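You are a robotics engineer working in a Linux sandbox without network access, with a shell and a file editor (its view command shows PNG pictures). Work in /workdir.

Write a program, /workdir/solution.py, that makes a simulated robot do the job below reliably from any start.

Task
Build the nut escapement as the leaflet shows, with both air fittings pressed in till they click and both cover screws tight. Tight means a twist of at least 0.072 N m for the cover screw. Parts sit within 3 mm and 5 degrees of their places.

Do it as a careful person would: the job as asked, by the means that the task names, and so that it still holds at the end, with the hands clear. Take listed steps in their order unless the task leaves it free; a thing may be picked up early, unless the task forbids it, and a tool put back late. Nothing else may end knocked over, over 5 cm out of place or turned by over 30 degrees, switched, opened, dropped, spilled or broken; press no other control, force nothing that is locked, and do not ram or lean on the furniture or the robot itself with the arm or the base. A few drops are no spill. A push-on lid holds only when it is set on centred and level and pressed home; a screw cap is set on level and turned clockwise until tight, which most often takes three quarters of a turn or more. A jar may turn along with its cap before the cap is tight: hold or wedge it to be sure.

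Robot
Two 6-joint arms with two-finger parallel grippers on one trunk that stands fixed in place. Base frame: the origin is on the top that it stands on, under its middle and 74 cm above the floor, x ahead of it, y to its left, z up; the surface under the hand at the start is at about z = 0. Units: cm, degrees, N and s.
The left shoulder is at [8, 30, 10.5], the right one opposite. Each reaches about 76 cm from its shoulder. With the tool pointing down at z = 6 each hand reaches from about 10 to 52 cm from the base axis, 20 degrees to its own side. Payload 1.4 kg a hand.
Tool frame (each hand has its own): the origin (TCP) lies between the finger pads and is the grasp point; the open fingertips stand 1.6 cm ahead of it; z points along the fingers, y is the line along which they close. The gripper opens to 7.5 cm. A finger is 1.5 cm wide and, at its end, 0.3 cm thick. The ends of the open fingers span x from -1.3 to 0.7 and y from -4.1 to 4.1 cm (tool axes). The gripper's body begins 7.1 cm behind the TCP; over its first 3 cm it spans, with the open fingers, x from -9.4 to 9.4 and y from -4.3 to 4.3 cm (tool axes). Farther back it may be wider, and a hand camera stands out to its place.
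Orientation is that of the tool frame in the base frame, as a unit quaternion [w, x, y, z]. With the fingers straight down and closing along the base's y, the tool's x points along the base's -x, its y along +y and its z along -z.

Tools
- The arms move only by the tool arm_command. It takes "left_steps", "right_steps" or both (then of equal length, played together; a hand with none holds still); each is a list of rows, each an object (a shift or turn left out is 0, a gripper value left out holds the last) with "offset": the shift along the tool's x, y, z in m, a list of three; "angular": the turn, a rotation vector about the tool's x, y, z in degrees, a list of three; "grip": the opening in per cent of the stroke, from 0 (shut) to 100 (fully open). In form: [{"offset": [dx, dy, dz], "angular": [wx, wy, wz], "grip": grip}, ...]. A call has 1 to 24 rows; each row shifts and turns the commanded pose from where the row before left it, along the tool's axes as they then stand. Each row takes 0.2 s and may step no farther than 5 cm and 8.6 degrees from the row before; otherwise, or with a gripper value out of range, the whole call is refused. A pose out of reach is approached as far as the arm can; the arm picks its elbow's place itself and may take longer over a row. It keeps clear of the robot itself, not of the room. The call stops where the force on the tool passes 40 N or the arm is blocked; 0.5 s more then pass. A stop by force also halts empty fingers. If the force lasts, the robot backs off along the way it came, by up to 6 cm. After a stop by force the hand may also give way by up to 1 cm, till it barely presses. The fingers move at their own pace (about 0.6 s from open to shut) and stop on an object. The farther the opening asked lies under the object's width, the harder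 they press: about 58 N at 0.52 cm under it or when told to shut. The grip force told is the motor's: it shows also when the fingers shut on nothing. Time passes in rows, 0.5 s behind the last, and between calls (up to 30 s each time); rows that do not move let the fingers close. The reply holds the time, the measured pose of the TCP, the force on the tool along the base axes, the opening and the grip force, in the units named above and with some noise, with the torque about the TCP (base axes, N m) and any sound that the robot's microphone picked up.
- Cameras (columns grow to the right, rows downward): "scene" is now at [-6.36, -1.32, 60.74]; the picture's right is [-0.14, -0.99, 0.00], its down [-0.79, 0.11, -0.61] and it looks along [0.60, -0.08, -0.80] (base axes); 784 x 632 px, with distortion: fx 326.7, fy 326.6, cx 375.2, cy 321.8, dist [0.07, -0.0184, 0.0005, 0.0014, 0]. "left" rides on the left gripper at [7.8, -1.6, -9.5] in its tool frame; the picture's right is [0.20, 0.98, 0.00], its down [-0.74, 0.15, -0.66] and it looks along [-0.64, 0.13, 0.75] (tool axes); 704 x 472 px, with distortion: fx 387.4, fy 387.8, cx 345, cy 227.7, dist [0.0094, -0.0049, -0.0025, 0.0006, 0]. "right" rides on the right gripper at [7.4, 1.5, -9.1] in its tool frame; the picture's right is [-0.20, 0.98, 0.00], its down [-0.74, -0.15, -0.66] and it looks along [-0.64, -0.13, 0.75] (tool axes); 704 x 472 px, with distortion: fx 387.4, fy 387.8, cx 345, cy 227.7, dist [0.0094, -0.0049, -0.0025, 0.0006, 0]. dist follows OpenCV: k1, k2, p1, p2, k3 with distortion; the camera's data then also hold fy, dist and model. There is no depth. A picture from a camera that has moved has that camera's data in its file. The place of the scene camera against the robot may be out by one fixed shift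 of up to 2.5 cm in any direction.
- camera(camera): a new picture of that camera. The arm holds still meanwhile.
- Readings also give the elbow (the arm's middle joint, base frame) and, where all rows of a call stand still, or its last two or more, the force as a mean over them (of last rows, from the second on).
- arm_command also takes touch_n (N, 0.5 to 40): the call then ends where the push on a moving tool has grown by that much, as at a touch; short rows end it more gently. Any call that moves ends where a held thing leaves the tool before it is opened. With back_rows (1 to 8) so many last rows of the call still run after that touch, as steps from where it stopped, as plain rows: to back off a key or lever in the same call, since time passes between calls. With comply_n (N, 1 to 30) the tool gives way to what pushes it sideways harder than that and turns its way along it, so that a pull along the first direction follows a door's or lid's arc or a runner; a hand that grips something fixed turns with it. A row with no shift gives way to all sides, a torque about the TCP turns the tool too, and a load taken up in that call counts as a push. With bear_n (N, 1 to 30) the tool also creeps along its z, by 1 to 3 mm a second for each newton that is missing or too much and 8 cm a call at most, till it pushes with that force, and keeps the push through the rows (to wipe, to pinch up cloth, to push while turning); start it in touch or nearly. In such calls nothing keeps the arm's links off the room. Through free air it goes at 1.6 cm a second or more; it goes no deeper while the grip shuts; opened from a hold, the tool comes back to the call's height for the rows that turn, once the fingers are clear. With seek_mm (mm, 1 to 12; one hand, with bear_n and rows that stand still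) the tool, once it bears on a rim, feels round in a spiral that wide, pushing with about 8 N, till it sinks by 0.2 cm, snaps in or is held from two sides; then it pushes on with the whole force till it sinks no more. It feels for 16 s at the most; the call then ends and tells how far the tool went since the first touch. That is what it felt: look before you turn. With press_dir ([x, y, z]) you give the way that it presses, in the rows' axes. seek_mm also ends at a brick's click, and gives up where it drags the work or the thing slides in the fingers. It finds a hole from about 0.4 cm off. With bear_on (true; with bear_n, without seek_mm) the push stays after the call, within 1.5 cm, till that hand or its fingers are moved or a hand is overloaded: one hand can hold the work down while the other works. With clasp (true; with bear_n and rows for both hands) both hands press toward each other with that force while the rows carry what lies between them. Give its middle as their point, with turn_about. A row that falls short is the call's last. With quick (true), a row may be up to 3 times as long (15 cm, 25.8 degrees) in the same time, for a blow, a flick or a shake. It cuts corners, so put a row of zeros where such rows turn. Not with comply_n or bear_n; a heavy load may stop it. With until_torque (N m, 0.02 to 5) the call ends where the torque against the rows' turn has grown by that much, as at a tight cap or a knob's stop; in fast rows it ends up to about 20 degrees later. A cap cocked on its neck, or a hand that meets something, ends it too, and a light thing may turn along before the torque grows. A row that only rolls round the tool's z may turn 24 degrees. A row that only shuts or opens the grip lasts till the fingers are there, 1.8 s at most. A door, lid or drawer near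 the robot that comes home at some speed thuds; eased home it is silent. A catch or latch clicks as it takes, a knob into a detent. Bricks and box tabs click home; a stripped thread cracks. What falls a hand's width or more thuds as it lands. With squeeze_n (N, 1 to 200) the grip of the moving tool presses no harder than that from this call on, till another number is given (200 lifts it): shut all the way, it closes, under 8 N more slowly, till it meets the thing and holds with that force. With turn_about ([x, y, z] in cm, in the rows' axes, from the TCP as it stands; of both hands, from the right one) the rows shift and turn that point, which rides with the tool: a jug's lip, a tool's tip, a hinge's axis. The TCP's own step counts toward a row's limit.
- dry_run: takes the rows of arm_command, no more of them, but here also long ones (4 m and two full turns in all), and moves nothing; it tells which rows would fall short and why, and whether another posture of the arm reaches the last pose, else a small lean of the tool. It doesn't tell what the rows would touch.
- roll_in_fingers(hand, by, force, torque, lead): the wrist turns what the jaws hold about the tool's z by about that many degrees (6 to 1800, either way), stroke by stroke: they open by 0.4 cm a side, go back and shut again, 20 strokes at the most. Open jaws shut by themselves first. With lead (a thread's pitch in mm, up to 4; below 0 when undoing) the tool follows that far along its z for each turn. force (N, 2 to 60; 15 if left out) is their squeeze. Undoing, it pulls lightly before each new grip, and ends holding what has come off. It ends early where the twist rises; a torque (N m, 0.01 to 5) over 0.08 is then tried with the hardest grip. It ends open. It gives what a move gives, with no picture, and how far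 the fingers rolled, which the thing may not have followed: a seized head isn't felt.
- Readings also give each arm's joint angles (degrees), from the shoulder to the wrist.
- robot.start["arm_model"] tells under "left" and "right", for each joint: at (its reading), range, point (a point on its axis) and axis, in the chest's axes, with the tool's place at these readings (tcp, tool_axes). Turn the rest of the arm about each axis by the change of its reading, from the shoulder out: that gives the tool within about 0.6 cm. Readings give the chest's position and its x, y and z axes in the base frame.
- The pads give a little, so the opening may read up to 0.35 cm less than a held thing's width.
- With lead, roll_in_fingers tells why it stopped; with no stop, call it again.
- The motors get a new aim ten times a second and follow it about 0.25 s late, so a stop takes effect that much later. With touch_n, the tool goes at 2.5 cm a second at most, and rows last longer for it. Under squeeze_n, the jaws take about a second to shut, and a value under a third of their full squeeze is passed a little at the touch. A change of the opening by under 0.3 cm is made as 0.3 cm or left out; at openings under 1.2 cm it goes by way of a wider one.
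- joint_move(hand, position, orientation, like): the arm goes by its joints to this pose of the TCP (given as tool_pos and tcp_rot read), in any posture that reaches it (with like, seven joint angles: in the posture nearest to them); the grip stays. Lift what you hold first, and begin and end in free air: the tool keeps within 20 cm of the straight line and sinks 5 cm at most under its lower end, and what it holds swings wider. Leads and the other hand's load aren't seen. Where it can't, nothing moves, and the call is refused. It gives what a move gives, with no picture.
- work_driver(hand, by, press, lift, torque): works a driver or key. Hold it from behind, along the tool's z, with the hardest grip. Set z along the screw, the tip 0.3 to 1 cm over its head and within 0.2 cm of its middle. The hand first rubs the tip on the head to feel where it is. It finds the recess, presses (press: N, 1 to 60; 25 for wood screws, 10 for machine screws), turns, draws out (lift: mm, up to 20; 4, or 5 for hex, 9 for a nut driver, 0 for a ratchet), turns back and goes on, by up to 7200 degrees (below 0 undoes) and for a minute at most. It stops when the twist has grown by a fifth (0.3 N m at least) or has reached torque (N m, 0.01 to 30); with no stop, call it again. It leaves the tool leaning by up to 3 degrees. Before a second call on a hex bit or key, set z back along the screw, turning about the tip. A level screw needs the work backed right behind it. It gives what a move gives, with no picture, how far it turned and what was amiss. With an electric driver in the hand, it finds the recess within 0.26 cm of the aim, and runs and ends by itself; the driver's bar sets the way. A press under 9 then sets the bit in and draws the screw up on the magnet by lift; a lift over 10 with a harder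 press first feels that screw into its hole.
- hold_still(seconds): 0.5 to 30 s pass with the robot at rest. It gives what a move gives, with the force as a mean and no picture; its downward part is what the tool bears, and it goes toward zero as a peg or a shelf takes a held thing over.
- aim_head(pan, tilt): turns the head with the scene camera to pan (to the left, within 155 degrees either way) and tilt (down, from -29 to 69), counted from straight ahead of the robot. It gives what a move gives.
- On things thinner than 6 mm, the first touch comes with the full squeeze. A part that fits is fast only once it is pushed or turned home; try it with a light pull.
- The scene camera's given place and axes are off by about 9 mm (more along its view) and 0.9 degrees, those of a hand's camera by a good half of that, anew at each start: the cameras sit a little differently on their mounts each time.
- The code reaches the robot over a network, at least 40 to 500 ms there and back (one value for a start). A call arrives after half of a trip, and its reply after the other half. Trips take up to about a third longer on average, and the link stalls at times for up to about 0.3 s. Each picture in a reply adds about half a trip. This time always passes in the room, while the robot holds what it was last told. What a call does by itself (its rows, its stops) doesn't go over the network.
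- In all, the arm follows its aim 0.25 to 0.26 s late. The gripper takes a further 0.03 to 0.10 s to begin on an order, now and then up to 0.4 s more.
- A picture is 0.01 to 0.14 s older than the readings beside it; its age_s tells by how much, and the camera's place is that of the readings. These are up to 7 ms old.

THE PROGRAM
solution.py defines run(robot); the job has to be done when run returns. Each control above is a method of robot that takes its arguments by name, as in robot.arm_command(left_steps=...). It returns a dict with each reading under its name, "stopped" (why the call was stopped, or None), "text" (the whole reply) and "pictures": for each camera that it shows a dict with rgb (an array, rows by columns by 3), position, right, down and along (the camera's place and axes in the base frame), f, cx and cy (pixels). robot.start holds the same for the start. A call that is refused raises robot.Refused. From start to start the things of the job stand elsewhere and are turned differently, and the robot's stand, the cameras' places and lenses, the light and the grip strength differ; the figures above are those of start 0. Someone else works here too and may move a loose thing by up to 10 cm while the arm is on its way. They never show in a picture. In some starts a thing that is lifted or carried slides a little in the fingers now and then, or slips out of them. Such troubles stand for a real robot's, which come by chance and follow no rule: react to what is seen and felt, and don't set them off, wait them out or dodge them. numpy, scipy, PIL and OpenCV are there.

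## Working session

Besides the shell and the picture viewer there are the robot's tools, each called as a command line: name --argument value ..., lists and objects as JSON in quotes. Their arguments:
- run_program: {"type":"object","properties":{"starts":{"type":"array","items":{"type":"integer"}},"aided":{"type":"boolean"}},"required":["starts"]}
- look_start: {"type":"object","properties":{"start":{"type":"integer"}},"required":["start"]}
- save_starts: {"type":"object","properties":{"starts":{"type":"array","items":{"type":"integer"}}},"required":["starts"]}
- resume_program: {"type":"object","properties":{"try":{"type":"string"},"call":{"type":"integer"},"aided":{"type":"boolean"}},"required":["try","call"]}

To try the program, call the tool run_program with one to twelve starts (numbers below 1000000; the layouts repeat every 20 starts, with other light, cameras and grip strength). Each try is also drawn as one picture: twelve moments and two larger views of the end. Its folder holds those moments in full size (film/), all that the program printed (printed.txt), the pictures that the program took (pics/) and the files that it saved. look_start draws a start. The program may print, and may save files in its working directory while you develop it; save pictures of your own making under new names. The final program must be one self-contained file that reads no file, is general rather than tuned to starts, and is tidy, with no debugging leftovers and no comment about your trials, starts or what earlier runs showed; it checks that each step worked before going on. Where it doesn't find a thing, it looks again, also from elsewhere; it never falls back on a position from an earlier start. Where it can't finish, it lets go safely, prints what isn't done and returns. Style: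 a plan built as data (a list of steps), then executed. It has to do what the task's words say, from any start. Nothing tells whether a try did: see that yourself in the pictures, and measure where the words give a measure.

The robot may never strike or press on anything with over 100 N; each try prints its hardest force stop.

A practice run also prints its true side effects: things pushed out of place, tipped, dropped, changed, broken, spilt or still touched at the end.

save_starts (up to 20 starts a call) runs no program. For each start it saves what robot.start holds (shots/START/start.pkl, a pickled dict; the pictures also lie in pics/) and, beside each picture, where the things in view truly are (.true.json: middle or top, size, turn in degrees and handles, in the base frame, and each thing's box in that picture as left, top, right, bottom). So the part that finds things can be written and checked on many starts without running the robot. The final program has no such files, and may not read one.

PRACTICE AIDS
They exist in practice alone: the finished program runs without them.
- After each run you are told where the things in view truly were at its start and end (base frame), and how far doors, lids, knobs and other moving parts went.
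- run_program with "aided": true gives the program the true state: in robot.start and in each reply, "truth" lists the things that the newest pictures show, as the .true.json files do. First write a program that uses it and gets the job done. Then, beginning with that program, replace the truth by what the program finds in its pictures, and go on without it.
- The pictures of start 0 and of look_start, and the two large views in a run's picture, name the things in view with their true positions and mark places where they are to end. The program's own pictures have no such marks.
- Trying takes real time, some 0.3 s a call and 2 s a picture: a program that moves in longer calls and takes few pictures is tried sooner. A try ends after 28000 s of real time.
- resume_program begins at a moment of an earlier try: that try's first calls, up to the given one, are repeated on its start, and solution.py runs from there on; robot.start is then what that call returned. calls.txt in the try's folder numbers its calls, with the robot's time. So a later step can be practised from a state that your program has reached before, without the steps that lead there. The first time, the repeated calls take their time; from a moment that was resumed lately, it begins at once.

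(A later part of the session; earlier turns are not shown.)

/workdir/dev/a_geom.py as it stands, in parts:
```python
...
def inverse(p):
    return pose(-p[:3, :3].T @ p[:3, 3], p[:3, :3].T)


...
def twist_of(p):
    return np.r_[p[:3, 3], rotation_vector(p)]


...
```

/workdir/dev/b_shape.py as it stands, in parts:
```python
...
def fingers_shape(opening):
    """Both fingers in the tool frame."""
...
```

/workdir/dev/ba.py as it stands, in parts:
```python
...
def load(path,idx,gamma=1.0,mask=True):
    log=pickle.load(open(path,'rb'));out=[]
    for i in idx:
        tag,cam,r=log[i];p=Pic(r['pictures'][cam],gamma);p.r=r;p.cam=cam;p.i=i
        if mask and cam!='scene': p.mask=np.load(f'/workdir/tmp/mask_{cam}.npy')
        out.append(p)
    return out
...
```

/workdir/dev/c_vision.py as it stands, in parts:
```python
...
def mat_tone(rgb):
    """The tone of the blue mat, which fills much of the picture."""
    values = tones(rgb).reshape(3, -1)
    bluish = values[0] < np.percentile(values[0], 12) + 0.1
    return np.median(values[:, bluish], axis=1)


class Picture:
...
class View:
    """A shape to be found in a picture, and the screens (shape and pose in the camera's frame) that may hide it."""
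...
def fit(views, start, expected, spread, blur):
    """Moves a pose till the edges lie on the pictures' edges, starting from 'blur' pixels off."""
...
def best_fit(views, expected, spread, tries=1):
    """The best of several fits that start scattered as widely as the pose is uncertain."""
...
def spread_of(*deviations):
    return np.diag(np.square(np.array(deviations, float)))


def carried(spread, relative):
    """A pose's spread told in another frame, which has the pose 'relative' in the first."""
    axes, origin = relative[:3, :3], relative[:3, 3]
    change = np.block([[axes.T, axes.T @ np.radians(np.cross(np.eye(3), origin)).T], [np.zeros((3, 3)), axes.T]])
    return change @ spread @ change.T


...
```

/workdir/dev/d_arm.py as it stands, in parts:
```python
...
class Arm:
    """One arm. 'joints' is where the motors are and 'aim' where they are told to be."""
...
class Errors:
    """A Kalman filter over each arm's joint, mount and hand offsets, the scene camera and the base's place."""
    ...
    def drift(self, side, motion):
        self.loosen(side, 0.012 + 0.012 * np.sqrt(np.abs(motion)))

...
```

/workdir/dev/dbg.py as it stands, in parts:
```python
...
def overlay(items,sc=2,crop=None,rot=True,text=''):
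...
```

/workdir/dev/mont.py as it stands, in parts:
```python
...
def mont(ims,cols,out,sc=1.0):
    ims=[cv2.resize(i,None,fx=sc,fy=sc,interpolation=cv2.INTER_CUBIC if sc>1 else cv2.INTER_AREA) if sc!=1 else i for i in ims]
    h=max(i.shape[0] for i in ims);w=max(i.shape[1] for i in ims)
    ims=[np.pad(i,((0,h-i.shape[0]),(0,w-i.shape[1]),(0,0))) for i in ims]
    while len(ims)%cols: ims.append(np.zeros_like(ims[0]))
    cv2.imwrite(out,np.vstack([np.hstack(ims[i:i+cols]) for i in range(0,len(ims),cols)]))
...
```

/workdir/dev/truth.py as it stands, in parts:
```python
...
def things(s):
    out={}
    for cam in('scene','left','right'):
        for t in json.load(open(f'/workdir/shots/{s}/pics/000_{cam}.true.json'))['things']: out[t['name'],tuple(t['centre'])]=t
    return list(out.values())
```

```bash
cd /workdir; cat dev/d_arm.py; cat dev/dbg.py dev/build.py dev/truth.py dev/mont.py
```

```text
from a_geom import *


# ---------------------------------------------------------------------------
# The arms: joint angles are azimuth, shoulder, elbow, pitch, side and roll
# ---------------------------------------------------------------------------

SHOULDER_REACH, UPPER_ARM, FOREARM, WRIST_LINK, FOREARM_BEND = 2.0, 26.4, 25.22, 7.4, 13.78
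WRIST_TO_TCP = np.array([4.4, 0.0, 16.63])
JOINT_LOW = np.array([-125.0, -45.0, 28.0, -86.0, -80.0, -116.0])
JOINT_HIGH = np.array([125.0, 110.0, 150.0, 86.5, 80.0, 116.0])
STROKE = 7.5
AZIMUTH_PLAY = 0.2
FRICTION_LAG = np.array([0.35, 0.85, 0.9, 0.65, 0.5, 0.55])
ROW_SHIFT, ROW_TURN, ROWS_PER_CALL = 4.5, 8.0, 24


def link_frames(shoulder, q):
    """The frame of each joint and, last, that of the TCP."""
    steps = (shift(*shoulder) @ turn(Z, q[0]),
             shift(SHOULDER_REACH) @ turn(Y, q[1]),
             shift(z=UPPER_ARM) @ turn(Y, q[2] - FOREARM_BEND),
             shift(z=FOREARM) @ turn(Y, q[3] + FOREARM_BEND),
             shift(z=WRIST_LINK) @ turn(X, q[4]),
             turn(Z, q[5]),
             shift(*WRIST_TO_TCP))
    return list(itertools.accumulate(steps, np.matmul))


def tool_pose(shoulder, q):
    return link_frames(shoulder, q)[-1]


def joint_angles(shoulder, tool):
    """The joint angles for one tool pose or an array of them; out of reach, the elbow comes out straight."""
    axes = tool[..., :3, :3]
    wrist = tool[..., :3, 3] - axes @ WRIST_TO_TCP - shoulder
    azimuth = np.arctan2(wrist[..., 1], wrist[..., 0])
    cos, sin = np.cos(azimuth)[..., None], np.sin(azimuth)[..., None]
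    outward = cos * axes[..., 0, :] + sin * axes[..., 1, :]
    across = cos * axes[..., 1, :] - sin * axes[..., 0, :]
    pitch = np.arctan2(outward[..., 2], axes[..., 2, 2]) % (2 * np.pi)
    reach = np.hypot(wrist[..., 0], wrist[..., 1]) - SHOULDER_REACH - WRIST_LINK * np.sin(pitch)
    height = wrist[..., 2] - WRIST_LINK * np.cos(pitch)
    bend = np.arccos(np.clip((reach ** 2 + height ** 2 - UPPER_ARM ** 2 - FOREARM ** 2)
                             / (2 * UPPER_ARM * FOREARM), -1.0, 1.0))
    lean = np.arctan2(reach, height) - np.arctan2(FOREARM * np.sin(bend), UPPER_ARM + FOREARM * np.cos(bend))
    elbow = bend + math.radians(FOREARM_BEND)
    return np.degrees(np.stack([azimuth, lean, elbow, pitch - lean - elbow,
                                -np.arcsin(np.clip(across[..., 2], -1.0, 1.0)),
                                np.arctan2(across[..., 0], across[..., 1])], axis=-1))


def joint_margin(q):
    return np.minimum(q - JOINT_LOW, JOINT_HIGH - q).min(axis=-1)


def joint_effects(shoulder, q, point):
    """What a degree at each joint does to a point on the tool (cm) and to its orientation (degrees)."""
    frames = link_frames(shoulder, q)
    axes = np.array([frame[:3, column] for frame, column in zip(frames, (2, 1, 1, 1, 0, 2))])
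    levers = point - np.array([frame[:3, 3] for frame in frames[:6]])
    return np.vstack([np.radians(np.cross(axes, levers)).T, axes.T])


class Arm:
    """One arm. 'joints' is where the motors are and 'aim' where they are told to be."""

    def __init__(self, robot, side, errors):
        self.robot, self.side, self.errors = robot, side, errors
        points = np.array(robot.start["arm_model"][side]["point"]) + robot.start["chest position"]
        self.shoulder = np.array([points[0, 0], points[0, 1], points[1, 2]])
        self.outward = 1.0 if side == "left" else -1.0
        self.joints, self.play = None, 0.0
        self.read(robot.start)
        self.aim, self.aim_known = self.joints.copy(), False
        self.lag = {1: FRICTION_LAG.copy(), -1: -FRICTION_LAG}
        self.camera = inverse(self.reading) @ stated_pose(robot.start["pictures"][side])
        self.held, self.heard = None, ""

    def read(self, reply):
        w, x, y, z = reply[self.side + "_tcp_rot"]
        self.reading = pose(reply[self.side + "_tool_pos"], Rotation.from_quat([x, y, z, w]).as_matrix())
        joints = joint_angles(self.shoulder, self.reading)
        told = np.delete(reply[self.side + "_joint angles"], 2) - 90.0 * np.eye(6)[4]
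        told[[0, 4, 5]] *= -self.outward
        sharpness = joint_effects(self.shoulder, joints, self.reading[:3, 3]) * np.array([[4.0]] * 3 + [[1.0]] * 3)
        joints += np.linalg.solve(sharpness.T @ sharpness + np.eye(6), told - joints)
        if self.joints is not None:
            self.play = float(np.clip(self.play + self.joints[0] - joints[0], -AZIMUTH_PLAY, AZIMUTH_PLAY))
            self.errors.drift(self.side, joints - self.joints)
        self.joints, self.reply = joints, reply
        self.opening = reply[self.side + "_opening"]
        self.force = np.array(reply[self.side + "_wrist_force"])

    def links(self):
        return self.joints + self.play * np.eye(6)[0]

    def true_pose(self, links=None, errors=None):
        offsets, mount, hand = (self.errors.values if errors is None else errors)[ERRORS[self.side]].reshape(3, 6)
        q = (self.links() if links is None else links) + offsets
        return shift(*self.shoulder) @ from_twist(mount) @ tool_pose(np.zeros(3), q) @ from_twist(hand)

    def links_for(self, tool):
        offsets, mount, hand = self.errors.values[ERRORS[self.side]].reshape(3, 6)
        plain = inverse(shift(*self.shoulder) @ from_twist(mount)) @ tool @ inverse(from_twist(hand))
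        return joint_angles(np.zeros(3), plain) - offsets

    def call(self, control, **arguments):
        reply = getattr(self.robot, control)(**arguments)
        self.read(reply)
        self.heard += reply["text"]
        if reply["stopped"] or control != "arm_command":
            self.aim, self.aim_known = self.joints.copy(), False
        return reply

    def jump(self, aim):
        """Sets the aim outright; rows only count on from the last one."""
        aim = np.clip(aim, JOINT_LOW, JOINT_HIGH)
        goal = tool_pose(self.shoulder, aim)
        x, y, z, w = Rotation.from_matrix(goal[:3, :3]).as_quat()
        reply = self.call("joint_move", hand=self.side, position=goal[:3, 3].tolist(), orientation=[w, x, y, z])
        if not reply["stopped"]:
            self.aim, self.aim_known = aim, True

    def send(self, aims, opening=None, **options):
        """Plays the aims, a row each or more where a step is too long. False if the robot stopped short."""
        rows, last = [], tool_pose(self.shoulder, self.aim)
        aims = np.clip(aims, JOINT_LOW - 1.0, JOINT_HIGH + 1.0)
        for aim in aims:
            goal = tool_pose(self.shoulder, aim)
            whole = twist_of(inverse(last) @ goal)
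            count = max(1, math.ceil(norm(whole[:3]) / (ROW_SHIFT + 0.4)), math.ceil(norm(whole[3:]) / (ROW_TURN + 0.5)))
            for index in range(count):
                following = between(last, goal, 1.0 / (count - index))
                step = np.round(twist_of(inverse(last) @ following), 7)
                rows.append({"offset": (step[:3] / 100).tolist(), "angular": step[3:].tolist()})
                last = following
        if opening is not None:
            rows[0]["grip"] = float(np.clip(100 * opening / STROKE, 0, 100))
        self.aim = aims[-1]
        for first in range(0, len(rows), ROWS_PER_CALL):
            steps = {self.side + "_steps": rows[first:first + ROWS_PER_CALL]}
            if self.call("arm_command", **steps, **options)["stopped"]:
                return False
        return True

    def grip(self, opening, **options):
        return self.send([self.aim] * 2, opening, **options)

    def follow(self, path, opening=None, rest=1):
        """Takes the links along a path, each motor aimed ahead by what friction and play take up."""
        aims, links, lead, play = [], self.links(), self.aim - self.joints, self.play
        start, way = self.joints, np.zeros(6)
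        for following in path:
            moving = np.abs(following - links) > 0.015
            way = np.where(moving, np.sign(following - links), way)
            lead = np.where(moving, np.where(way > 0, self.lag[1], self.lag[-1]), lead)
            play = -AZIMUTH_PLAY * way[0] if moving[0] else play
            links = np.where(moving, following, links)
            aims.append(links + lead - play * np.eye(6)[0])
        return self.send(aims + aims[-1:] * rest, opening), way * (np.abs(self.joints - start) > 0.12)

    def learn_lag(self, way):
        lag = self.aim - self.joints
        for sign in (1, -1):
            fresh = (way == sign) & (np.abs(sign * lag - FRICTION_LAG) < 0.8 * FRICTION_LAG)
            self.lag[sign] = np.where(fresh, 0.3 * self.lag[sign] + 0.7 * lag, self.lag[sign])

    def travel(self, corners, opening=None):
        """Goes through free air from one set of link angles to the next."""
        path, last = [], self.links()
        for corner in corners:
            frames = [tool_pose(self.shoulder, last + (corner - last) * share) for share in np.linspace(0, 1, 5)]
            steps = np.array([twist_of(inverse(a) @ b) for a, b in zip(frames, frames[1:])])
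            count = math.ceil(4 * max(np.linalg.norm(steps[:, :3], axis=1).max() / ROW_SHIFT,
                                      np.linalg.norm(steps[:, 3:], axis=1).max() / ROW_TURN, 0.01))
            path += list(np.linspace(last, corner, count + 1)[1:])
            last = corner
        if not self.aim_known:
            self.jump(self.joints)
        done, way = self.follow(path, opening)
        if done and np.abs(self.links() - last).max() > 2.0:
            self.jump(last)
        elif done:
            self.learn_lag(way)
        return done

    def glide(self, goal, step=1.5, opening=None):
        """Takes the tool straight to a pose."""
        start = self.true_pose()
        whole = twist_of(inverse(start) @ goal)
        count = max(1, math.ceil(norm(whole[:3]) / step), math.ceil(norm(whole[3:]) / (3 * step)))
        path = [self.links_for(between(start, goal, (index + 1) / count)) for index in range(count)]
        return self.follow(path, opening)[0]

    def miss(self, goal, point):
        """How far a point on the tool, and the tool's orientation, are from where the goal has them."""
        here = self.true_pose()
        return np.r_[apply(goal, point) - apply(here, point), rotation_vector(goal @ inverse(here))]

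    def trim(self, goal, point, tolerance, tries=5):
        """Brings the tool to a pose within the tolerances, moving as few joints as will do."""
        for _ in range(tries):
            miss = self.miss(goal, point) / tolerance
            if np.abs(miss).max() < 1.0:
                return True
            effects = joint_effects(self.shoulder, self.links(), apply(self.reading, point)) / tolerance[:, None]
            options = []
            for chosen in itertools.product((0.0, 1.0), repeat=6):
                used = effects * chosen
                step = np.linalg.solve(used.T @ used + 0.05 * np.eye(6), used.T @ miss)
                unsure = (used ** 2).sum(axis=0) @ np.array([0.1, 0.07, 0.07, 0.05, 0.05, 0.05]) ** 2
                options.append((((miss - used @ step) ** 2).sum() + 0.5 * unsure + 0.02 * sum(chosen), tuple(step)))
            step = np.array(min(options[1:])[1])
            before = self.joints
            done, way = self.follow([self.links() + step], rest=2)
            if not done:
                return False
            self.learn_lag(way)
            stuck = np.sign(step) * (np.abs(step) > 0.03) * (way == 0) * (np.abs(self.joints - before) < 0.4 * np.abs(step))
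            for sign in (1, -1):
                self.lag[sign] = np.clip(self.lag[sign] + 0.08 * sign * (stuck == sign), -2 * FRICTION_LAG, 2 * FRICTION_LAG)
        return np.abs(self.miss(goal, point) / tolerance).max() < 1.0


def stated_pose(picture):
    axes = np.array([picture["right"], picture["down"], picture["along"]]).T
    return pose(picture["position"], Rotation.from_matrix(axes).as_matrix())


# ---------------------------------------------------------------------------
# What the readings and the cameras' data get wrong, learnt from the pictures
# ---------------------------------------------------------------------------

ERRORS = {"left": slice(0, 18), "right": slice(18, 36), "scene": slice(36, 42), "base": slice(42, 45)}
ARM_SPREAD = [1.2, 0.7, 0.7, 2.0, 2.0, 2.0] + [0.4, 0.5, 0.15, 0.6, 0.5, 0.4] + [0.06, 0.06, 0.15, 0.4, 0.3, 0.4]


class Errors:
    """A Kalman filter over each arm's joint, mount and hand offsets, the scene camera and the base's place."""

    def __init__(self):
        self.values = np.zeros(45)
        self.spread = np.diag(np.square(ARM_SPREAD * 2 + [1.8] * 3 + [0.9] * 3 + [4.0, 4.0, 5.0]))

    def loosen(self, name, amounts):
        index = ERRORS[name].start + np.arange(len(amounts))
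        self.spread[index, index] += np.square(amounts)

    def drift(self, side, motion):
        self.loosen(side, 0.012 + 0.012 * np.sqrt(np.abs(motion)))

    def slopes(self, predict):
        """How a predicted pose depends on each error."""
        back = inverse(predict(self.values))
        return np.array([twist_of(back @ predict(self.values + 0.01 * step)) / 0.01 for step in np.eye(45)]).T

    def update(self, slopes, prior, change, posterior):
        gain = self.spread @ slopes.T @ np.linalg.inv(prior)
        self.values = self.values + gain @ change
        self.spread = self.spread - gain @ (prior - posterior) @ gain.T
from c_vision import *
from mont import mont
import pickle,glob,time
np.set_printoptions(suppress=True,linewidth=220,precision=2)
def overlay(items,sc=2,crop=None,rot=True,text=''):
    pic=items[0][0].picture
    im=cv2.resize(pic.rgb[:,:,::-1],None,fx=sc,fy=sc,interpolation=cv2.INTER_CUBIC);U=[]
    for k,(view,T) in enumerate(items):
        if T is None: continue
        uv=view.edges(T)[2];U.append(uv)
        for u in uv:
            c=((u+.5)*sc-.5);cv2.circle(im,(int(c[0]*16),int(c[1]*16)),11,[(0,255,0),(255,0,255),(0,255,255),(255,255,0)][k%4],-1,cv2.LINE_AA,4)
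    if crop is not None:
        if np.isscalar(crop):
            c=(U[0].min(0)+U[0].max(0))/2 if U and len(U[0]) else pic.centre;h,w=pic.rgb.shape[:2]
            x0=int(np.clip(c[0]-crop/2,0,w-crop));y0=int(np.clip(c[1]-crop/2,0,h-crop));crop=(x0,y0,x0+crop,y0+crop)
        im=im[int(crop[1]*sc):int(crop[3]*sc),int(crop[0]*sc):int(crop[2]*sc)]
    im=cv2.rotate(im,cv2.ROTATE_180) if rot and pic.size[0]==704 else im.copy()
    cv2.putText(im,text,(3,14),0,.5,(0,255,255),1);return im
import sys,re
mods=sys.argv[1:];out=[]
for m in mods:
    t=open(f'/workdir/dev/{m}.py').read()
    t=re.sub(r'^from [a-z]_\w+ import \*\n+','',t,flags=re.M)
    out.append(t.strip('\n'))
open('/workdir/solution.py','w').write('\n\n\n'.join(out)+'\n')
import json,glob,pickle,numpy as np
def things(s):
    out={}
    for cam in('scene','left','right'):
        for t in json.load(open(f'/workdir/shots/{s}/pics/000_{cam}.true.json'))['things']: out[t['name'],tuple(t['centre'])]=t
    return list(out.values())
import sys,pickle,cv2,numpy as np
def mont(ims,cols,out,sc=1.0):
    ims=[cv2.resize(i,None,fx=sc,fy=sc,interpolation=cv2.INTER_CUBIC if sc>1 else cv2.INTER_AREA) if sc!=1 else i for i in ims]
    h=max(i.shape[0] for i in ims);w=max(i.shape[1] for i in ims)
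    ims=[np.pad(i,((0,h-i.shape[0]),(0,w-i.shape[1]),(0,0))) for i in ims]
    while len(ims)%cols: ims.append(np.zeros_like(ims[0]))
    cv2.imwrite(out,np.vstack([np.hstack(ims[i:i+cols]) for i in range(0,len(ims),cols)]))
if __name__=='__main__':
    log=pickle.load(open(sys.argv[1],'rb'))
    idx=[int(v) for v in sys.argv[2].split(',')];cols=int(sys.argv[3]);sc=float(sys.argv[4])
    crop=[int(v) for v in sys.argv[5].split(',')] if len(sys.argv)>5 else None
    ims=[]
    for i in idx:
        tag,cam,r=log[i];im=r['pictures'][cam]['rgb'][:,:,::-1].copy()
        if crop: im=im[crop[1]:crop[3],crop[0]:crop[2]].copy()
        if cam!='scene': im=cv2.rotate(im,cv2.ROTATE_180)
        cv2.putText(im,str(i),(3,14),0,.5,(0,255,255),1);ims.append(im)
    mont(ims,cols,'/workdir/tmp/a.png',sc)
```

```bash
cd /workdir; cat dev/p4.py; python3 - <<'E'
import sys;sys.path.insert(0,'dev')
from truth import things
for t in things(3): print(t)
import pickle
d=pickle.load(open('runs/007_start21/log.pkl','rb'))
print(d.keys())
for i,e in enumerate(d['log']): print(i,e['tag'],e['cam'],{k:(v[0].round(1).tolist(),round(v[1],2),v[2]) for k,v in e['joints'].items() if k==e['cam']})
print(d['log'][0]['pic'].keys())
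print(d['truth'])
E
```

```text
import pickle
np.set_printoptions(suppress=True,linewidth=200,precision=2)
def run(robot):
    err=Errors();arms={s:Arm(robot,s,err) for s in('left','right')};log=[];ident=[];rng=np.random.default_rng(int(robot.start['left_tool_pos'][2]*100))
    truth={}
    def snap(cam,tag):
        r=robot.camera(camera=cam)
        for t in r.get('truth',[]): truth[t['name'],round(t['centre'][0]),round(t['centre'][1])]=t
        log.append(dict(tag=tag,cam=cam,pic=r['pictures'][cam],joints={s:(a.joints.copy(),a.play,a.opening) for s,a in arms.items()}))
    for t in robot.start['truth']: truth[t['name'],round(t['centre'][0]),round(t['centre'][1])]=t
    for s,a in arms.items():
        a.travel([np.array([0,5,95,60,0,0.])]);snap(s,'fing')
        a.travel([np.array([a.outward*20,0,100,60,0,0.])],opening=3.5);snap(s,'fing')
        a.travel([np.array([a.outward*52,-20,118,60,0,0.])],opening=0);snap(s,'fing')
        a.grip(7.5)
    snap('scene','scene')
    B=[t for t in truth.values() if 'base' in t['name']];B=np.array(B[0]['centre'] if B else [32.8,2.2,2])
    def view(a,P,d,roll,tag):
        az=math.degrees(math.atan2(P[1]-a.shoulder[1],P[0]-6))
        for tilt in (0,10,20,30,40,50):
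            R=turn(Z,az)@turn(Y,180-tilt)@turn(Z,roll)
            T=pose(P-apply(R@a.camera,np.array([0,-.12,1])*d),R[:3,:3]);T[2,3]=max(T[2,3],8)
            q=a.links_for(T)
            if joint_margin(q)>3 and q[2]<135 and T[0,3]<47 and (T@a.camera)[2,3]>11:
                up=lambda q:q-np.array([0,max(0,14-a.true_pose(q)[2,3])*1.4,0,0,0,0])
                a.travel([up(a.links()),up(q),q]);snap(a.side,tag);return T
    for s,a in arms.items():
        if math.hypot(*(B-a.shoulder)[:2])<52:
            for roll in(-80,80,0): T=view(a,B,22,roll,'base')
            if T is not None:
                for k in range(45):
                    step=np.zeros(6)
                    if k%15<12:
                        for j in range(6):
                            if rng.random()<.5:
                                sg=np.sign(a.aim[j]-a.joints[j]) if rng.random()<.55 else rng.choice([-1,1])
                                if abs(a.joints[j]-ident[-k][2][j] if k else 0)>1.2: sg=np.sign(ident[-k][2][j]-a.joints[j])
                                step[j]=a.joints[j]+sg*(FRICTION_LAG[j]+rng.uniform(-.15,.5))-a.aim[j]
                    n=int(rng.choice([1,1,3,6]));a.send([a.aim+step]*n)
                    ident.append((s,a.aim.copy(),a.joints.copy(),a.reply['time'],n,k,a.reply[s+'_joint angles'],a.force))
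        for t in list(truth.values()):
            P=np.array(t['centre'])
            if any(k in t['name'] for k in('plate','amber','shuttle','guide','sensor','air','holder')) and 'rest' not in t['name'] and (P[1]>0)==(s=='left'):
                view(a,P,rng.uniform(17,26),rng.uniform(-90,90),t['name'])
        a.travel([a.links()-[0,10,0,0,0,0],np.array([a.outward*52,-20,118,60,0,0.])])
    pickle.dump(dict(ident=ident,log=log,truth=list(truth.values()),start=robot.start),open('log.pkl','wb'))
    print('n',len(log),len(truth),'t',arms['right'].reply['time'])
{'name': 'brass wear plate', 'centre': [22.8, 27.0, 1.6], 'size': [12.0, 4.8, 0.8], 'yaw': -53.0, 'tilt': 0, 'foot_top_z': [1.2, 2.0]}
{'name': 'track rail', 'centre': [28.0, 30.9, 1.7], 'size': [12.0, 1.5, 1.0], 'yaw': -53.0, 'tilt': 0, 'foot_top_z': [1.2, 2.2]}
{'name': 'track rail', 'centre': [31.6, 33.7, 1.7], 'size': [12.0, 1.5, 1.0], 'yaw': -53.0, 'tilt': 0, 'foot_top_z': [1.2, 2.2]}
{'name': 'amber cover', 'centre': [53.4, 36.1, 0.9], 'size': [12.0, 4.8, 1.8], 'yaw': 6.0, 'tilt': 0, 'foot_top_z': [0.0, 1.8]}
{'name': 'white shuttle', 'centre': [29.6, -23.6, 1.4], 'size': [2.4, 6.6, 2.8], 'yaw': -112.0, 'tilt': 0, 'foot_top_z': [0.0, 2.8]}
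{'name': 'red guide', 'centre': [44.4, -13.8, 0.9], 'size': [2.0, 6.0, 1.8], 'yaw': 175.0, 'tilt': 0, 'foot_top_z': [0.0, 1.8], 'box': [572, 64, 715, 131]}
{'name': 'air cylinder', 'centre': [18.5, -19.9, 1.4], 'size': [3.0, 7.2, 2.8], 'yaw': -57.0, 'tilt': 0, 'foot_top_z': [0.0, 2.8]}
{'name': 'orange sensor', 'centre': [27.4, -13.6, 2.6], 'size': [1.9, 1.9, 5.1], 'yaw': 86.0, 'tilt': 0, 'foot_top_z': [0.0, 5.1]}
{'name': 'air fitting', 'centre': [24.6, -29.2, 0.6], 'size': [1.3, 1.3, 2.7], 'yaw': 54.0, 'tilt': 88, 'foot_top_z': [-0.1, 1.3]}
{'name': 'air fitting', 'centre': [50.4, -15.0, 0.6], 'size': [1.3, 1.3, 2.7], 'yaw': -171.0, 'tilt': 88, 'foot_top_z': [-0.1, 1.3], 'box': [585, 171, 609, 211]}
{'name': 'cover screw', 'centre': [45.7, -21.6, 2.4], 'size': [0.9, 0.9, 3.9], 'yaw': -103.0, 'tilt': 0, 'foot_top_z': [0.4, 4.3], 'box': [494, 161, 517, 188]}
{'name': 'cover screw', 'centre': [44.7, -25.9, 2.4], 'size': [0.9, 0.9, 3.9], 'yaw': -103.0, 'tilt': 0, 'foot_top_z': [0.4, 4.3], 'box': [414, 162, 433, 189]}
{'name': 'screw holder', 'centre': [45.2, -23.7, 1.3], 'size': [9.0, 4.0, 2.6], 'yaw': -103.0, 'tilt': 0, 'foot_top_z': [0.0, 2.6], 'box': [375, 110, 553, 195]}
{'name': 'fitting stand', 'centre': [38.0, -21.5, 1.2], 'size': [14.0, 4.0, 2.4], 'yaw': -90.0, 'tilt': 0, 'foot_top_z': [0.0, 2.4], 'box': [335, -23, 679, 95]}
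{'name': 'cover rest', 'centre': [48.8, 28.6, 0.6], 'size': [7.0, 6.0, 1.2], 'yaw': -77.0, 'tilt': 0, 'foot_top_z': [0.0, 1.2]}
{'name': 'plate rest', 'centre': [26.4, 29.7, 0.6], 'size': [7.0, 15.0, 1.2], 'yaw': -53.0, 'tilt': 0, 'foot_top_z': [0.0, 1.2]}
dict_keys(['ident', 'log', 'truth', 'start'])
0 fing left {'left': ([0.3, 4.8, 95.0, 60.8, 0.2, 0.1], -0.2, 7.49)}
1 fing left {'left': ([20.5, -0.1, 100.2, 60.0, -0.4, -0.7], -0.2, 3.51)}
2 fing left {'left': ([52.2, -20.3, 118.3, 59.4, 0.0, -0.1], -0.2, 0.0)}
3 fing right {'right': ([-0.3, 5.2, 95.0, 60.7, -0.2, -0.0], 0.2, 7.49)}
4 fing right {'right': ([-20.2, 0.1, 100.1, 59.9, 0.5, -0.4], 0.2, 3.51)}
5 fing right {'right': ([-52.5, -20.0, 117.6, 60.5, -0.1, -0.4], 0.2, 0.0)}
6 scene scene {}
7 base left {'left': ([-55.3, 32.8, 66.7, 70.1, 1.0, -80.0], 0.2, 7.49)}
8 base left {'left': ([-54.5, 28.4, 74.0, 67.8, 0.1, 79.8], -0.2, 7.49)}
9 base left {'left': ([-56.0, 30.2, 70.3, 69.0, -0.2, -1.5], 0.2, 7.49)}
10 brass wear plate left {'left': ([-44.0, -9.6, 121.4, 69.3, -0.1, 66.0], -0.2, 7.49)}
11 amber cover left {'left': ([-4.7, 40.7, 59.3, 79.5, 0.2, -32.3], -0.2, 7.49)}
12 base right {'right': ([40.0, 14.3, 91.8, 74.0, -0.2, -79.9], -0.2, 7.49)}
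13 base right {'right': ([40.3, 19.0, 85.6, 75.6, 0.1, 80.6], -0.2, 7.49)}
14 base right {'right': ([41.2, 17.1, 89.4, 74.2, 0.0, 1.8], -0.2, 7.49)}
15 white shuttle right {'right': ([14.7, 37.3, 64.5, 77.9, -0.1, 41.1], 0.2, 7.49)}
16 red guide right {'right': ([10.1, -7.2, 113.2, 74.2, -0.0, 83.9], 0.2, 7.49)}
17 air cylinder right {'right': ([-15.7, -5.5, 120.0, 65.8, 0.3, 53.0], 0.2, 7.49)}
18 orange sensor right {'right': ([18.1, -23.9, 127.6, 76.9, -0.1, -63.7], -0.2, 7.49)}
19 air fitting right {'right': ([-30.6, -16.1, 128.8, 67.5, 0.4, 7.1], 0.2, 7.49)}
20 air fitting right {'right': ([-19.5, -16.1, 129.0, 67.5, 0.1, 51.2], -0.2, 7.49)}
21 screw holder right {'right': ([-4.3, 28.7, 68.9, 82.0, -0.1, 78.3], -0.2, 7.49)}
dict_keys(['position', 'right', 'down', 'along', 'f', 'cx', 'cy', 'fy', 'dist', 'model', 'age_s', 'rgb'])
[{'name': 'brass wear plate', 'centre': [22.8, 14.8, 1.6], 'size': [12.0, 4.8, 0.8], 'yaw': -117.0, 'tilt': 0, 'foot_top_z': [1.2, 2.0]}, {'name': 'track rail', 'centre': [28.6, 11.8, 1.7], 'size': [12.0, 1.5, 1.0], 'yaw': -117.0, 'tilt': 0, 'foot_top_z': [1.2, 2.2]}, {'name': 'track rail', 'centre': [32.7, 9.7, 1.7], 'size': [12.0, 1.5, 1.0], 'yaw': -117.0, 'tilt': 0, 'foot_top_z': [1.2, 2.2]}, {'name': 'amber cover', 'centre': [47.7, 25.3, 0.9], 'size': [12.0, 4.8, 1.8], 'yaw': -147.0, 'tilt': 0, 'foot_top_z': [0.0, 1.8]}, {'name': 'white shuttle', 'centre': [46.3, -18.5, 1.4], 'size': [2.4, 6.6, 2.8], 'yaw': 123.0, 'tilt': 0, 'foot_top_z': [0.0, 2.8]}, {'name': 'red guide', 'centre': [28.8, -27.6, 0.9], 'size': [2.0, 6.0, 1.8], 'yaw': 108.0, 'tilt': 0, 'foot_top_z': [0.0, 1.8]}, {'name': 'air cylinder', 'centre': [28.5, -35.4, 1.4], 'size': [3.0, 7.2, 2.8], 'yaw': -27.0, 'tilt': 0, 'foot_top_z': [0.0, 2.8]}, {'name': 'orange sensor', 'centre':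 [22.3, -25.5, 2.6], 'size': [1.9, 1.9, 5.1], 'yaw': -42.0, 'tilt': 0, 'foot_top_z': [0.0, 5.1]}, {'name': 'air fitting', 'centre': [21.0, -39.0, 0.6], 'size': [1.3, 1.3, 2.7], 'yaw': -126.0, 'tilt': 88, 'foot_top_z': [-0.1, 1.3]}, {'name': 'air fitting', 'centre': [23.2, -34.6, 0.6], 'size': [1.3, 1.3, 2.7], 'yaw': 87.0, 'tilt': 88, 'foot_top_z': [-0.1, 1.3]}, {'name': 'cover screw', 'centre': [45.2, -32.3, 2.4], 'size': [0.9, 0.9, 3.9], 'yaw': -94.0, 'tilt': 0, 'foot_top_z': [0.4, 4.3]}, {'name': 'cover screw', 'centre': [44.9, -36.6, 2.4], 'size': [0.9, 0.9, 3.9], 'yaw': -94.0, 'tilt': 0, 'foot_top_z': [0.4, 4.3]}, {'name': 'fitting stand', 'centre': [38.0, -31.5, 1.2], 'size': [14.0, 4.0, 2.4], 'yaw': -90.0, 'tilt': 0, 'foot_top_z': [0.0, 2.4]}, {'name': 'screw holder', 'centre': [45.0, -34.5, 1.3], 'size': [9.0, 4.0, 2.6], 'yaw': -94.0, 'tilt': 0, 'foot_top_z': [0.0, 2.6]}, {'name': 'cover rest', 'centre': [46.5, 15.5, 0.6], 'size': [7.0, 6.0, 1.2], 'yaw': -90.0, 'tilt': 0, 'foot_top_z': [0.0, 1.2]}, {'name': 'plate rest', 'centre': [26.8, 12.7, 0.6], 'size': [7.0, 15.0, 1.2], 'yaw': -117.0, 'tilt': 0, 'foot_top_z': [0.0, 1.2]}, {'name': 'escapement base', 'centre': [32.8, -7.8, 2.2], 'size': [19.5, 15.5, 4.3], 'yaw': -90.0, 'tilt': 0, 'foot_top_z': [0.0, 4.3]}, {'name': 'bench screwdriver', 'centre': [47.3, -3.1, 1.5], 'size': [20.4, 3.4, 3.1], 'yaw': -91.0, 'tilt': 0, 'foot_top_z': [0.0, 3.1], 'handles': [[47.4, 2.5, 1.5]]}, {'name': 'leaflet', 'centre': [62.6, -6.7, 13.3], 'size': [42.0, 19.3, 26.5], 'yaw': -88.0, 'tilt': 0, 'foot_top_z': [0.0, 26.5]}]
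```

View /workdir/start0/pics/000_scene.png

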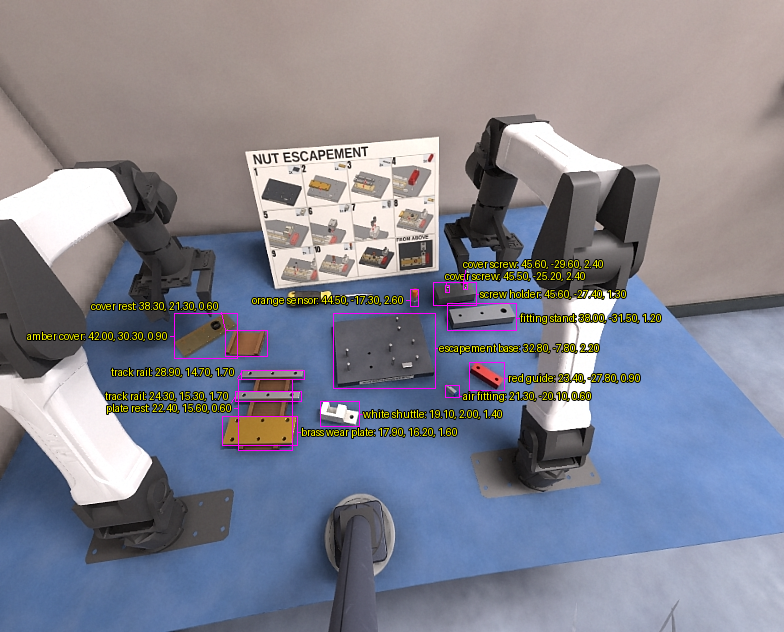

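```bash
cd /workdir/dev; cat > mock.py <<'E'
from dbg import *
from d_arm import *
LOGS=sorted(glob.glob('/workdir/runs/00[67]_start*/log.pkl'))
class Rob:
    def __init__(s,start): s.start=start
def load(p):
    d=pickle.load(open(p,'rb'));err=Errors();rob=Rob(d['start'])
    arms={s:Arm(rob,s,err) for s in('left','right')}
    return d,err,arms
def setj(arms,e):
    for s,a in arms.items():
        q,pl,op=e['joints'][s];a.errors.drift(s,q-a.joints);a.joints,a.play,a.opening=q,pl,op
E
cat > t12.py <<'E'
from mock import *
ims=[]
for p in LOGS:
    d,err,arms=load(p);L=d['log']
    for k,(s,a) in enumerate(arms.items()):
        t0=time.time();views=[]
        for e in L[3*k:3*k+3]:
            pic=Picture(e['pic'],mat_tone(e['pic']['rgb']));pic.blind[385:]=1
            views.append(View(pic,fingers_shape(e['joints'][s][2])))
        exp=inverse(a.camera)
        sp=carried(spread_of(.35,.35,.9,.6,.6,.6),exp)
        m=best_fit(views,exp,sp,12)
        singles=[fit([v],m.seen,exp,sp,1.5) for v in views]
        print(p[-16:-8],s,'cam err',twist_of(inverse(a.camera)@inverse(m.seen)),'sup %.2f'%m.support,[round(x.support,2) for x in singles],'sd',np.sqrt(np.diag(m.spread)),'%.1fs'%(time.time()-t0))
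        ims.append(overlay([(views[1],m.seen)],1,(200,130,500,400)))
mont(ims[:24],6,'/workdir/tmp/a.png')
E
python3 t12.py
```

```text
_start20 left cam err [-0.17 -0.04 -0.83  0.13 -0.19 -0.45] sup 0.87 [np.float64(0.93), np.float64(0.91), np.float64(0.81)] sd [0.01 0.   0.02 0.07 0.13 0.08] 0.6s
_start20 right cam err [-0.44 -0.16  0.6   0.09  0.26  0.36] sup 0.89 [np.float64(0.94), np.float64(0.93), np.float64(0.87)] sd [0.01 0.   0.01 0.06 0.11 0.07] 0.6s
_start33 left cam err [ 0.31  0.33  0.9  -0.02  0.06  0.08] sup 0.82 [np.float64(0.93), np.float64(0.87), np.float64(0.76)] sd [0.01 0.   0.01 0.06 0.11 0.07] 0.6s
_start33 right cam err [-0.08  0.59 -0.78  0.37  0.73 -0.05] sup 0.90 [np.float64(0.94), np.float64(0.95), np.float64(0.86)] sd [0.01 0.   0.02 0.06 0.12 0.08] 0.6s
_start21 left cam err [-0.12  0.1  -0.43  0.49 -0.98 -0.31] sup 0.87 [np.float64(0.91), np.float64(0.91), np.float64(0.83)] sd [0.01 0.   0.02 0.06 0.12 0.08] 0.6s
_start21 right cam err [-0.37  0.4   0.25  0.    0.19 -0.05] sup 0.87 [np.float64(0.91), np.float64(0.92), np.float64(0.84)] sd [0.01 0.   0.02 0.06 0.11 0.07] 0.6s
_start22 left cam err [ 0.16 -0.06  0.32  0.76 -0.12 -0.49] sup 0.83 [np.float64(0.9), np.float64(0.89), np.float64(0.77)] sd [0.01 0.   0.02 0.06 0.12 0.08] 0.6s
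_start22 right cam err [-0.53  0.04 -0.08 -0.12  0.9  -0.03] sup 0.88 [np.float64(0.93), np.float64(0.92), np.float64(0.84)] sd [0.01 0.   0.02 0.06 0.12 0.08] 0.6s
_start24 left cam err [ 0.35  0.05 -0.48  0.08 -0.19  0.46] sup 0.86 [np.float64(0.93), np.float64(0.92), np.float64(0.8)] sd [0.01 0.   0.02 0.06 0.13 0.08] 0.6s
_start24 right cam err [-0.37 -0.42  0.82  0.29 -0.33 -0.14] sup 0.86 [np.float64(0.93), np.float64(0.91), np.float64(0.82)] sd [0.01 0.   0.01 0.06 0.12 0.08] 0.6s
_start26 left cam err [ 0.11  0.69 -0.7   0.27 -0.41  0.07] sup 0.89 [np.float64(0.94), np.float64(0.93), np.float64(0.88)] sd [0.01 0.   0.02 0.06 0.12 0.08] 0.6s
_start26 right cam err [0.24 0.05 0.59 0.42 0.67 0.12] sup 0.89 [np.float64(0.94), np.float64(0.94), np.float64(0.88)] sd [0.01 0.   0.01 0.06 0.11 0.07] 0.6s
_start27 left cam err [ 0.23  0.3  -0.33  0.47 -0.89 -0.21] sup 0.87 [np.float64(0.92), np.float64(0.92), np.float64(0.85)] sd [0.01 0.   0.02 0.06 0.12 0.08] 0.6s
_start27 right cam err [-0.2   0.18  0.4  -0.33 -0.09  0.01] sup 0.85 [np.float64(0.91), np.float64(0.92), np.float64(0.79)] sd [0.01 0.   0.01 0.06 0.11 0.07] 0.5s
_start28 left cam err [ 0.03 -0.18  0.01  0.23  0.35 -0.05] sup 0.85 [np.float64(0.91), np.float64(0.91), np.float64(0.8)] sd [0.01 0.   0.02 0.06 0.12 0.08] 0.5s
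_start28 right cam err [-0.18 -0.06  0.54  0.15  0.4   0.15] sup 0.87 [np.float64(0.94), np.float64(0.92), np.float64(0.79)] sd [0.01 0.   0.01 0.06 0.11 0.07] 0.6s
_start31 left cam err [-0.52  0.64  0.03 -0.43 -0.32  0.23] sup 0.81 [np.float64(0.9), np.float64(0.87), np.float64(0.73)] sd [0.01 0.   0.02 0.07 0.11 0.08] 0.6s
_start31 right cam err [-0.39  0.   -0.41  0.82  0.21 -0.21] sup 0.89 [np.float64(0.94), np.float64(0.93), np.float64(0.85)] sd [0.01 0.   0.02 0.06 0.12 0.08] 0.6s
_start32 left cam err [-0.32 -0.01 -0.12  0.31 -0.47 -0.09] sup 0.86 [np.float64(0.88), np.float64(0.9), np.float64(0.83)] sd [0.01 0.   0.02 0.06 0.12 0.08] 0.6s
_start32 right cam err [-0.45  0.28 -0.61  0.08 -0.02  0.1 ] sup 0.88 [np.float64(0.92), np.float64(0.93), np.float64(0.84)] sd [0.01 0.   0.02 0.06 0.12 0.08] 0.6s
_start34 left cam err [-0.16  0.43 -0.7   0.31 -0.12 -0.09] sup 0.84 [np.float64(0.89), np.float64(0.88), np.float64(0.77)] sd [0.01 0.   0.02 0.07 0.13 0.08] 0.6s
_start34 right cam err [ 0.38  0.13 -0.38  0.35  0.86 -0.37] sup 0.89 [np.float64(0.94), np.float64(0.92), np.float64(0.86)] sd [0.01 0.   0.02 0.06 0.12 0.08] 0.6s
_start35 left cam err [-0.14 -0.19  1.55 -0.13 -0.84 -0.54] sup 0.83 [np.float64(0.92), np.float64(0.9), np.float64(0.78)] sd [0.01 0.   0.01 0.06 0.11 0.07] 0.6s
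_start35 right cam err [-0.51 -0.39 -0.16  0.13  0.7  -0.46] sup 0.88 [np.float64(0.94), np.float64(0.93), np.float64(0.86)] sd [0.01 0.   0.02 0.06 0.12 0.08] 0.6s
_start38 left cam err [ 0.22 -0.28 -0.92  0.63 -0.05 -0.47] sup 0.86 [np.float64(0.93), np.float64(0.89), np.float64(0.81)] sd [0.01 0.   0.02 0.07 0.13 0.09] 0.6s
_start38 right cam err [ 0.33  0.24 -0.8   0.05  0.41  0.28] sup 0.86 [np.float64(0.92), np.float64(0.93), np.float64(0.79)] sd [0.01 0.   0.02 0.07 0.13 0.08] 0.5s
```

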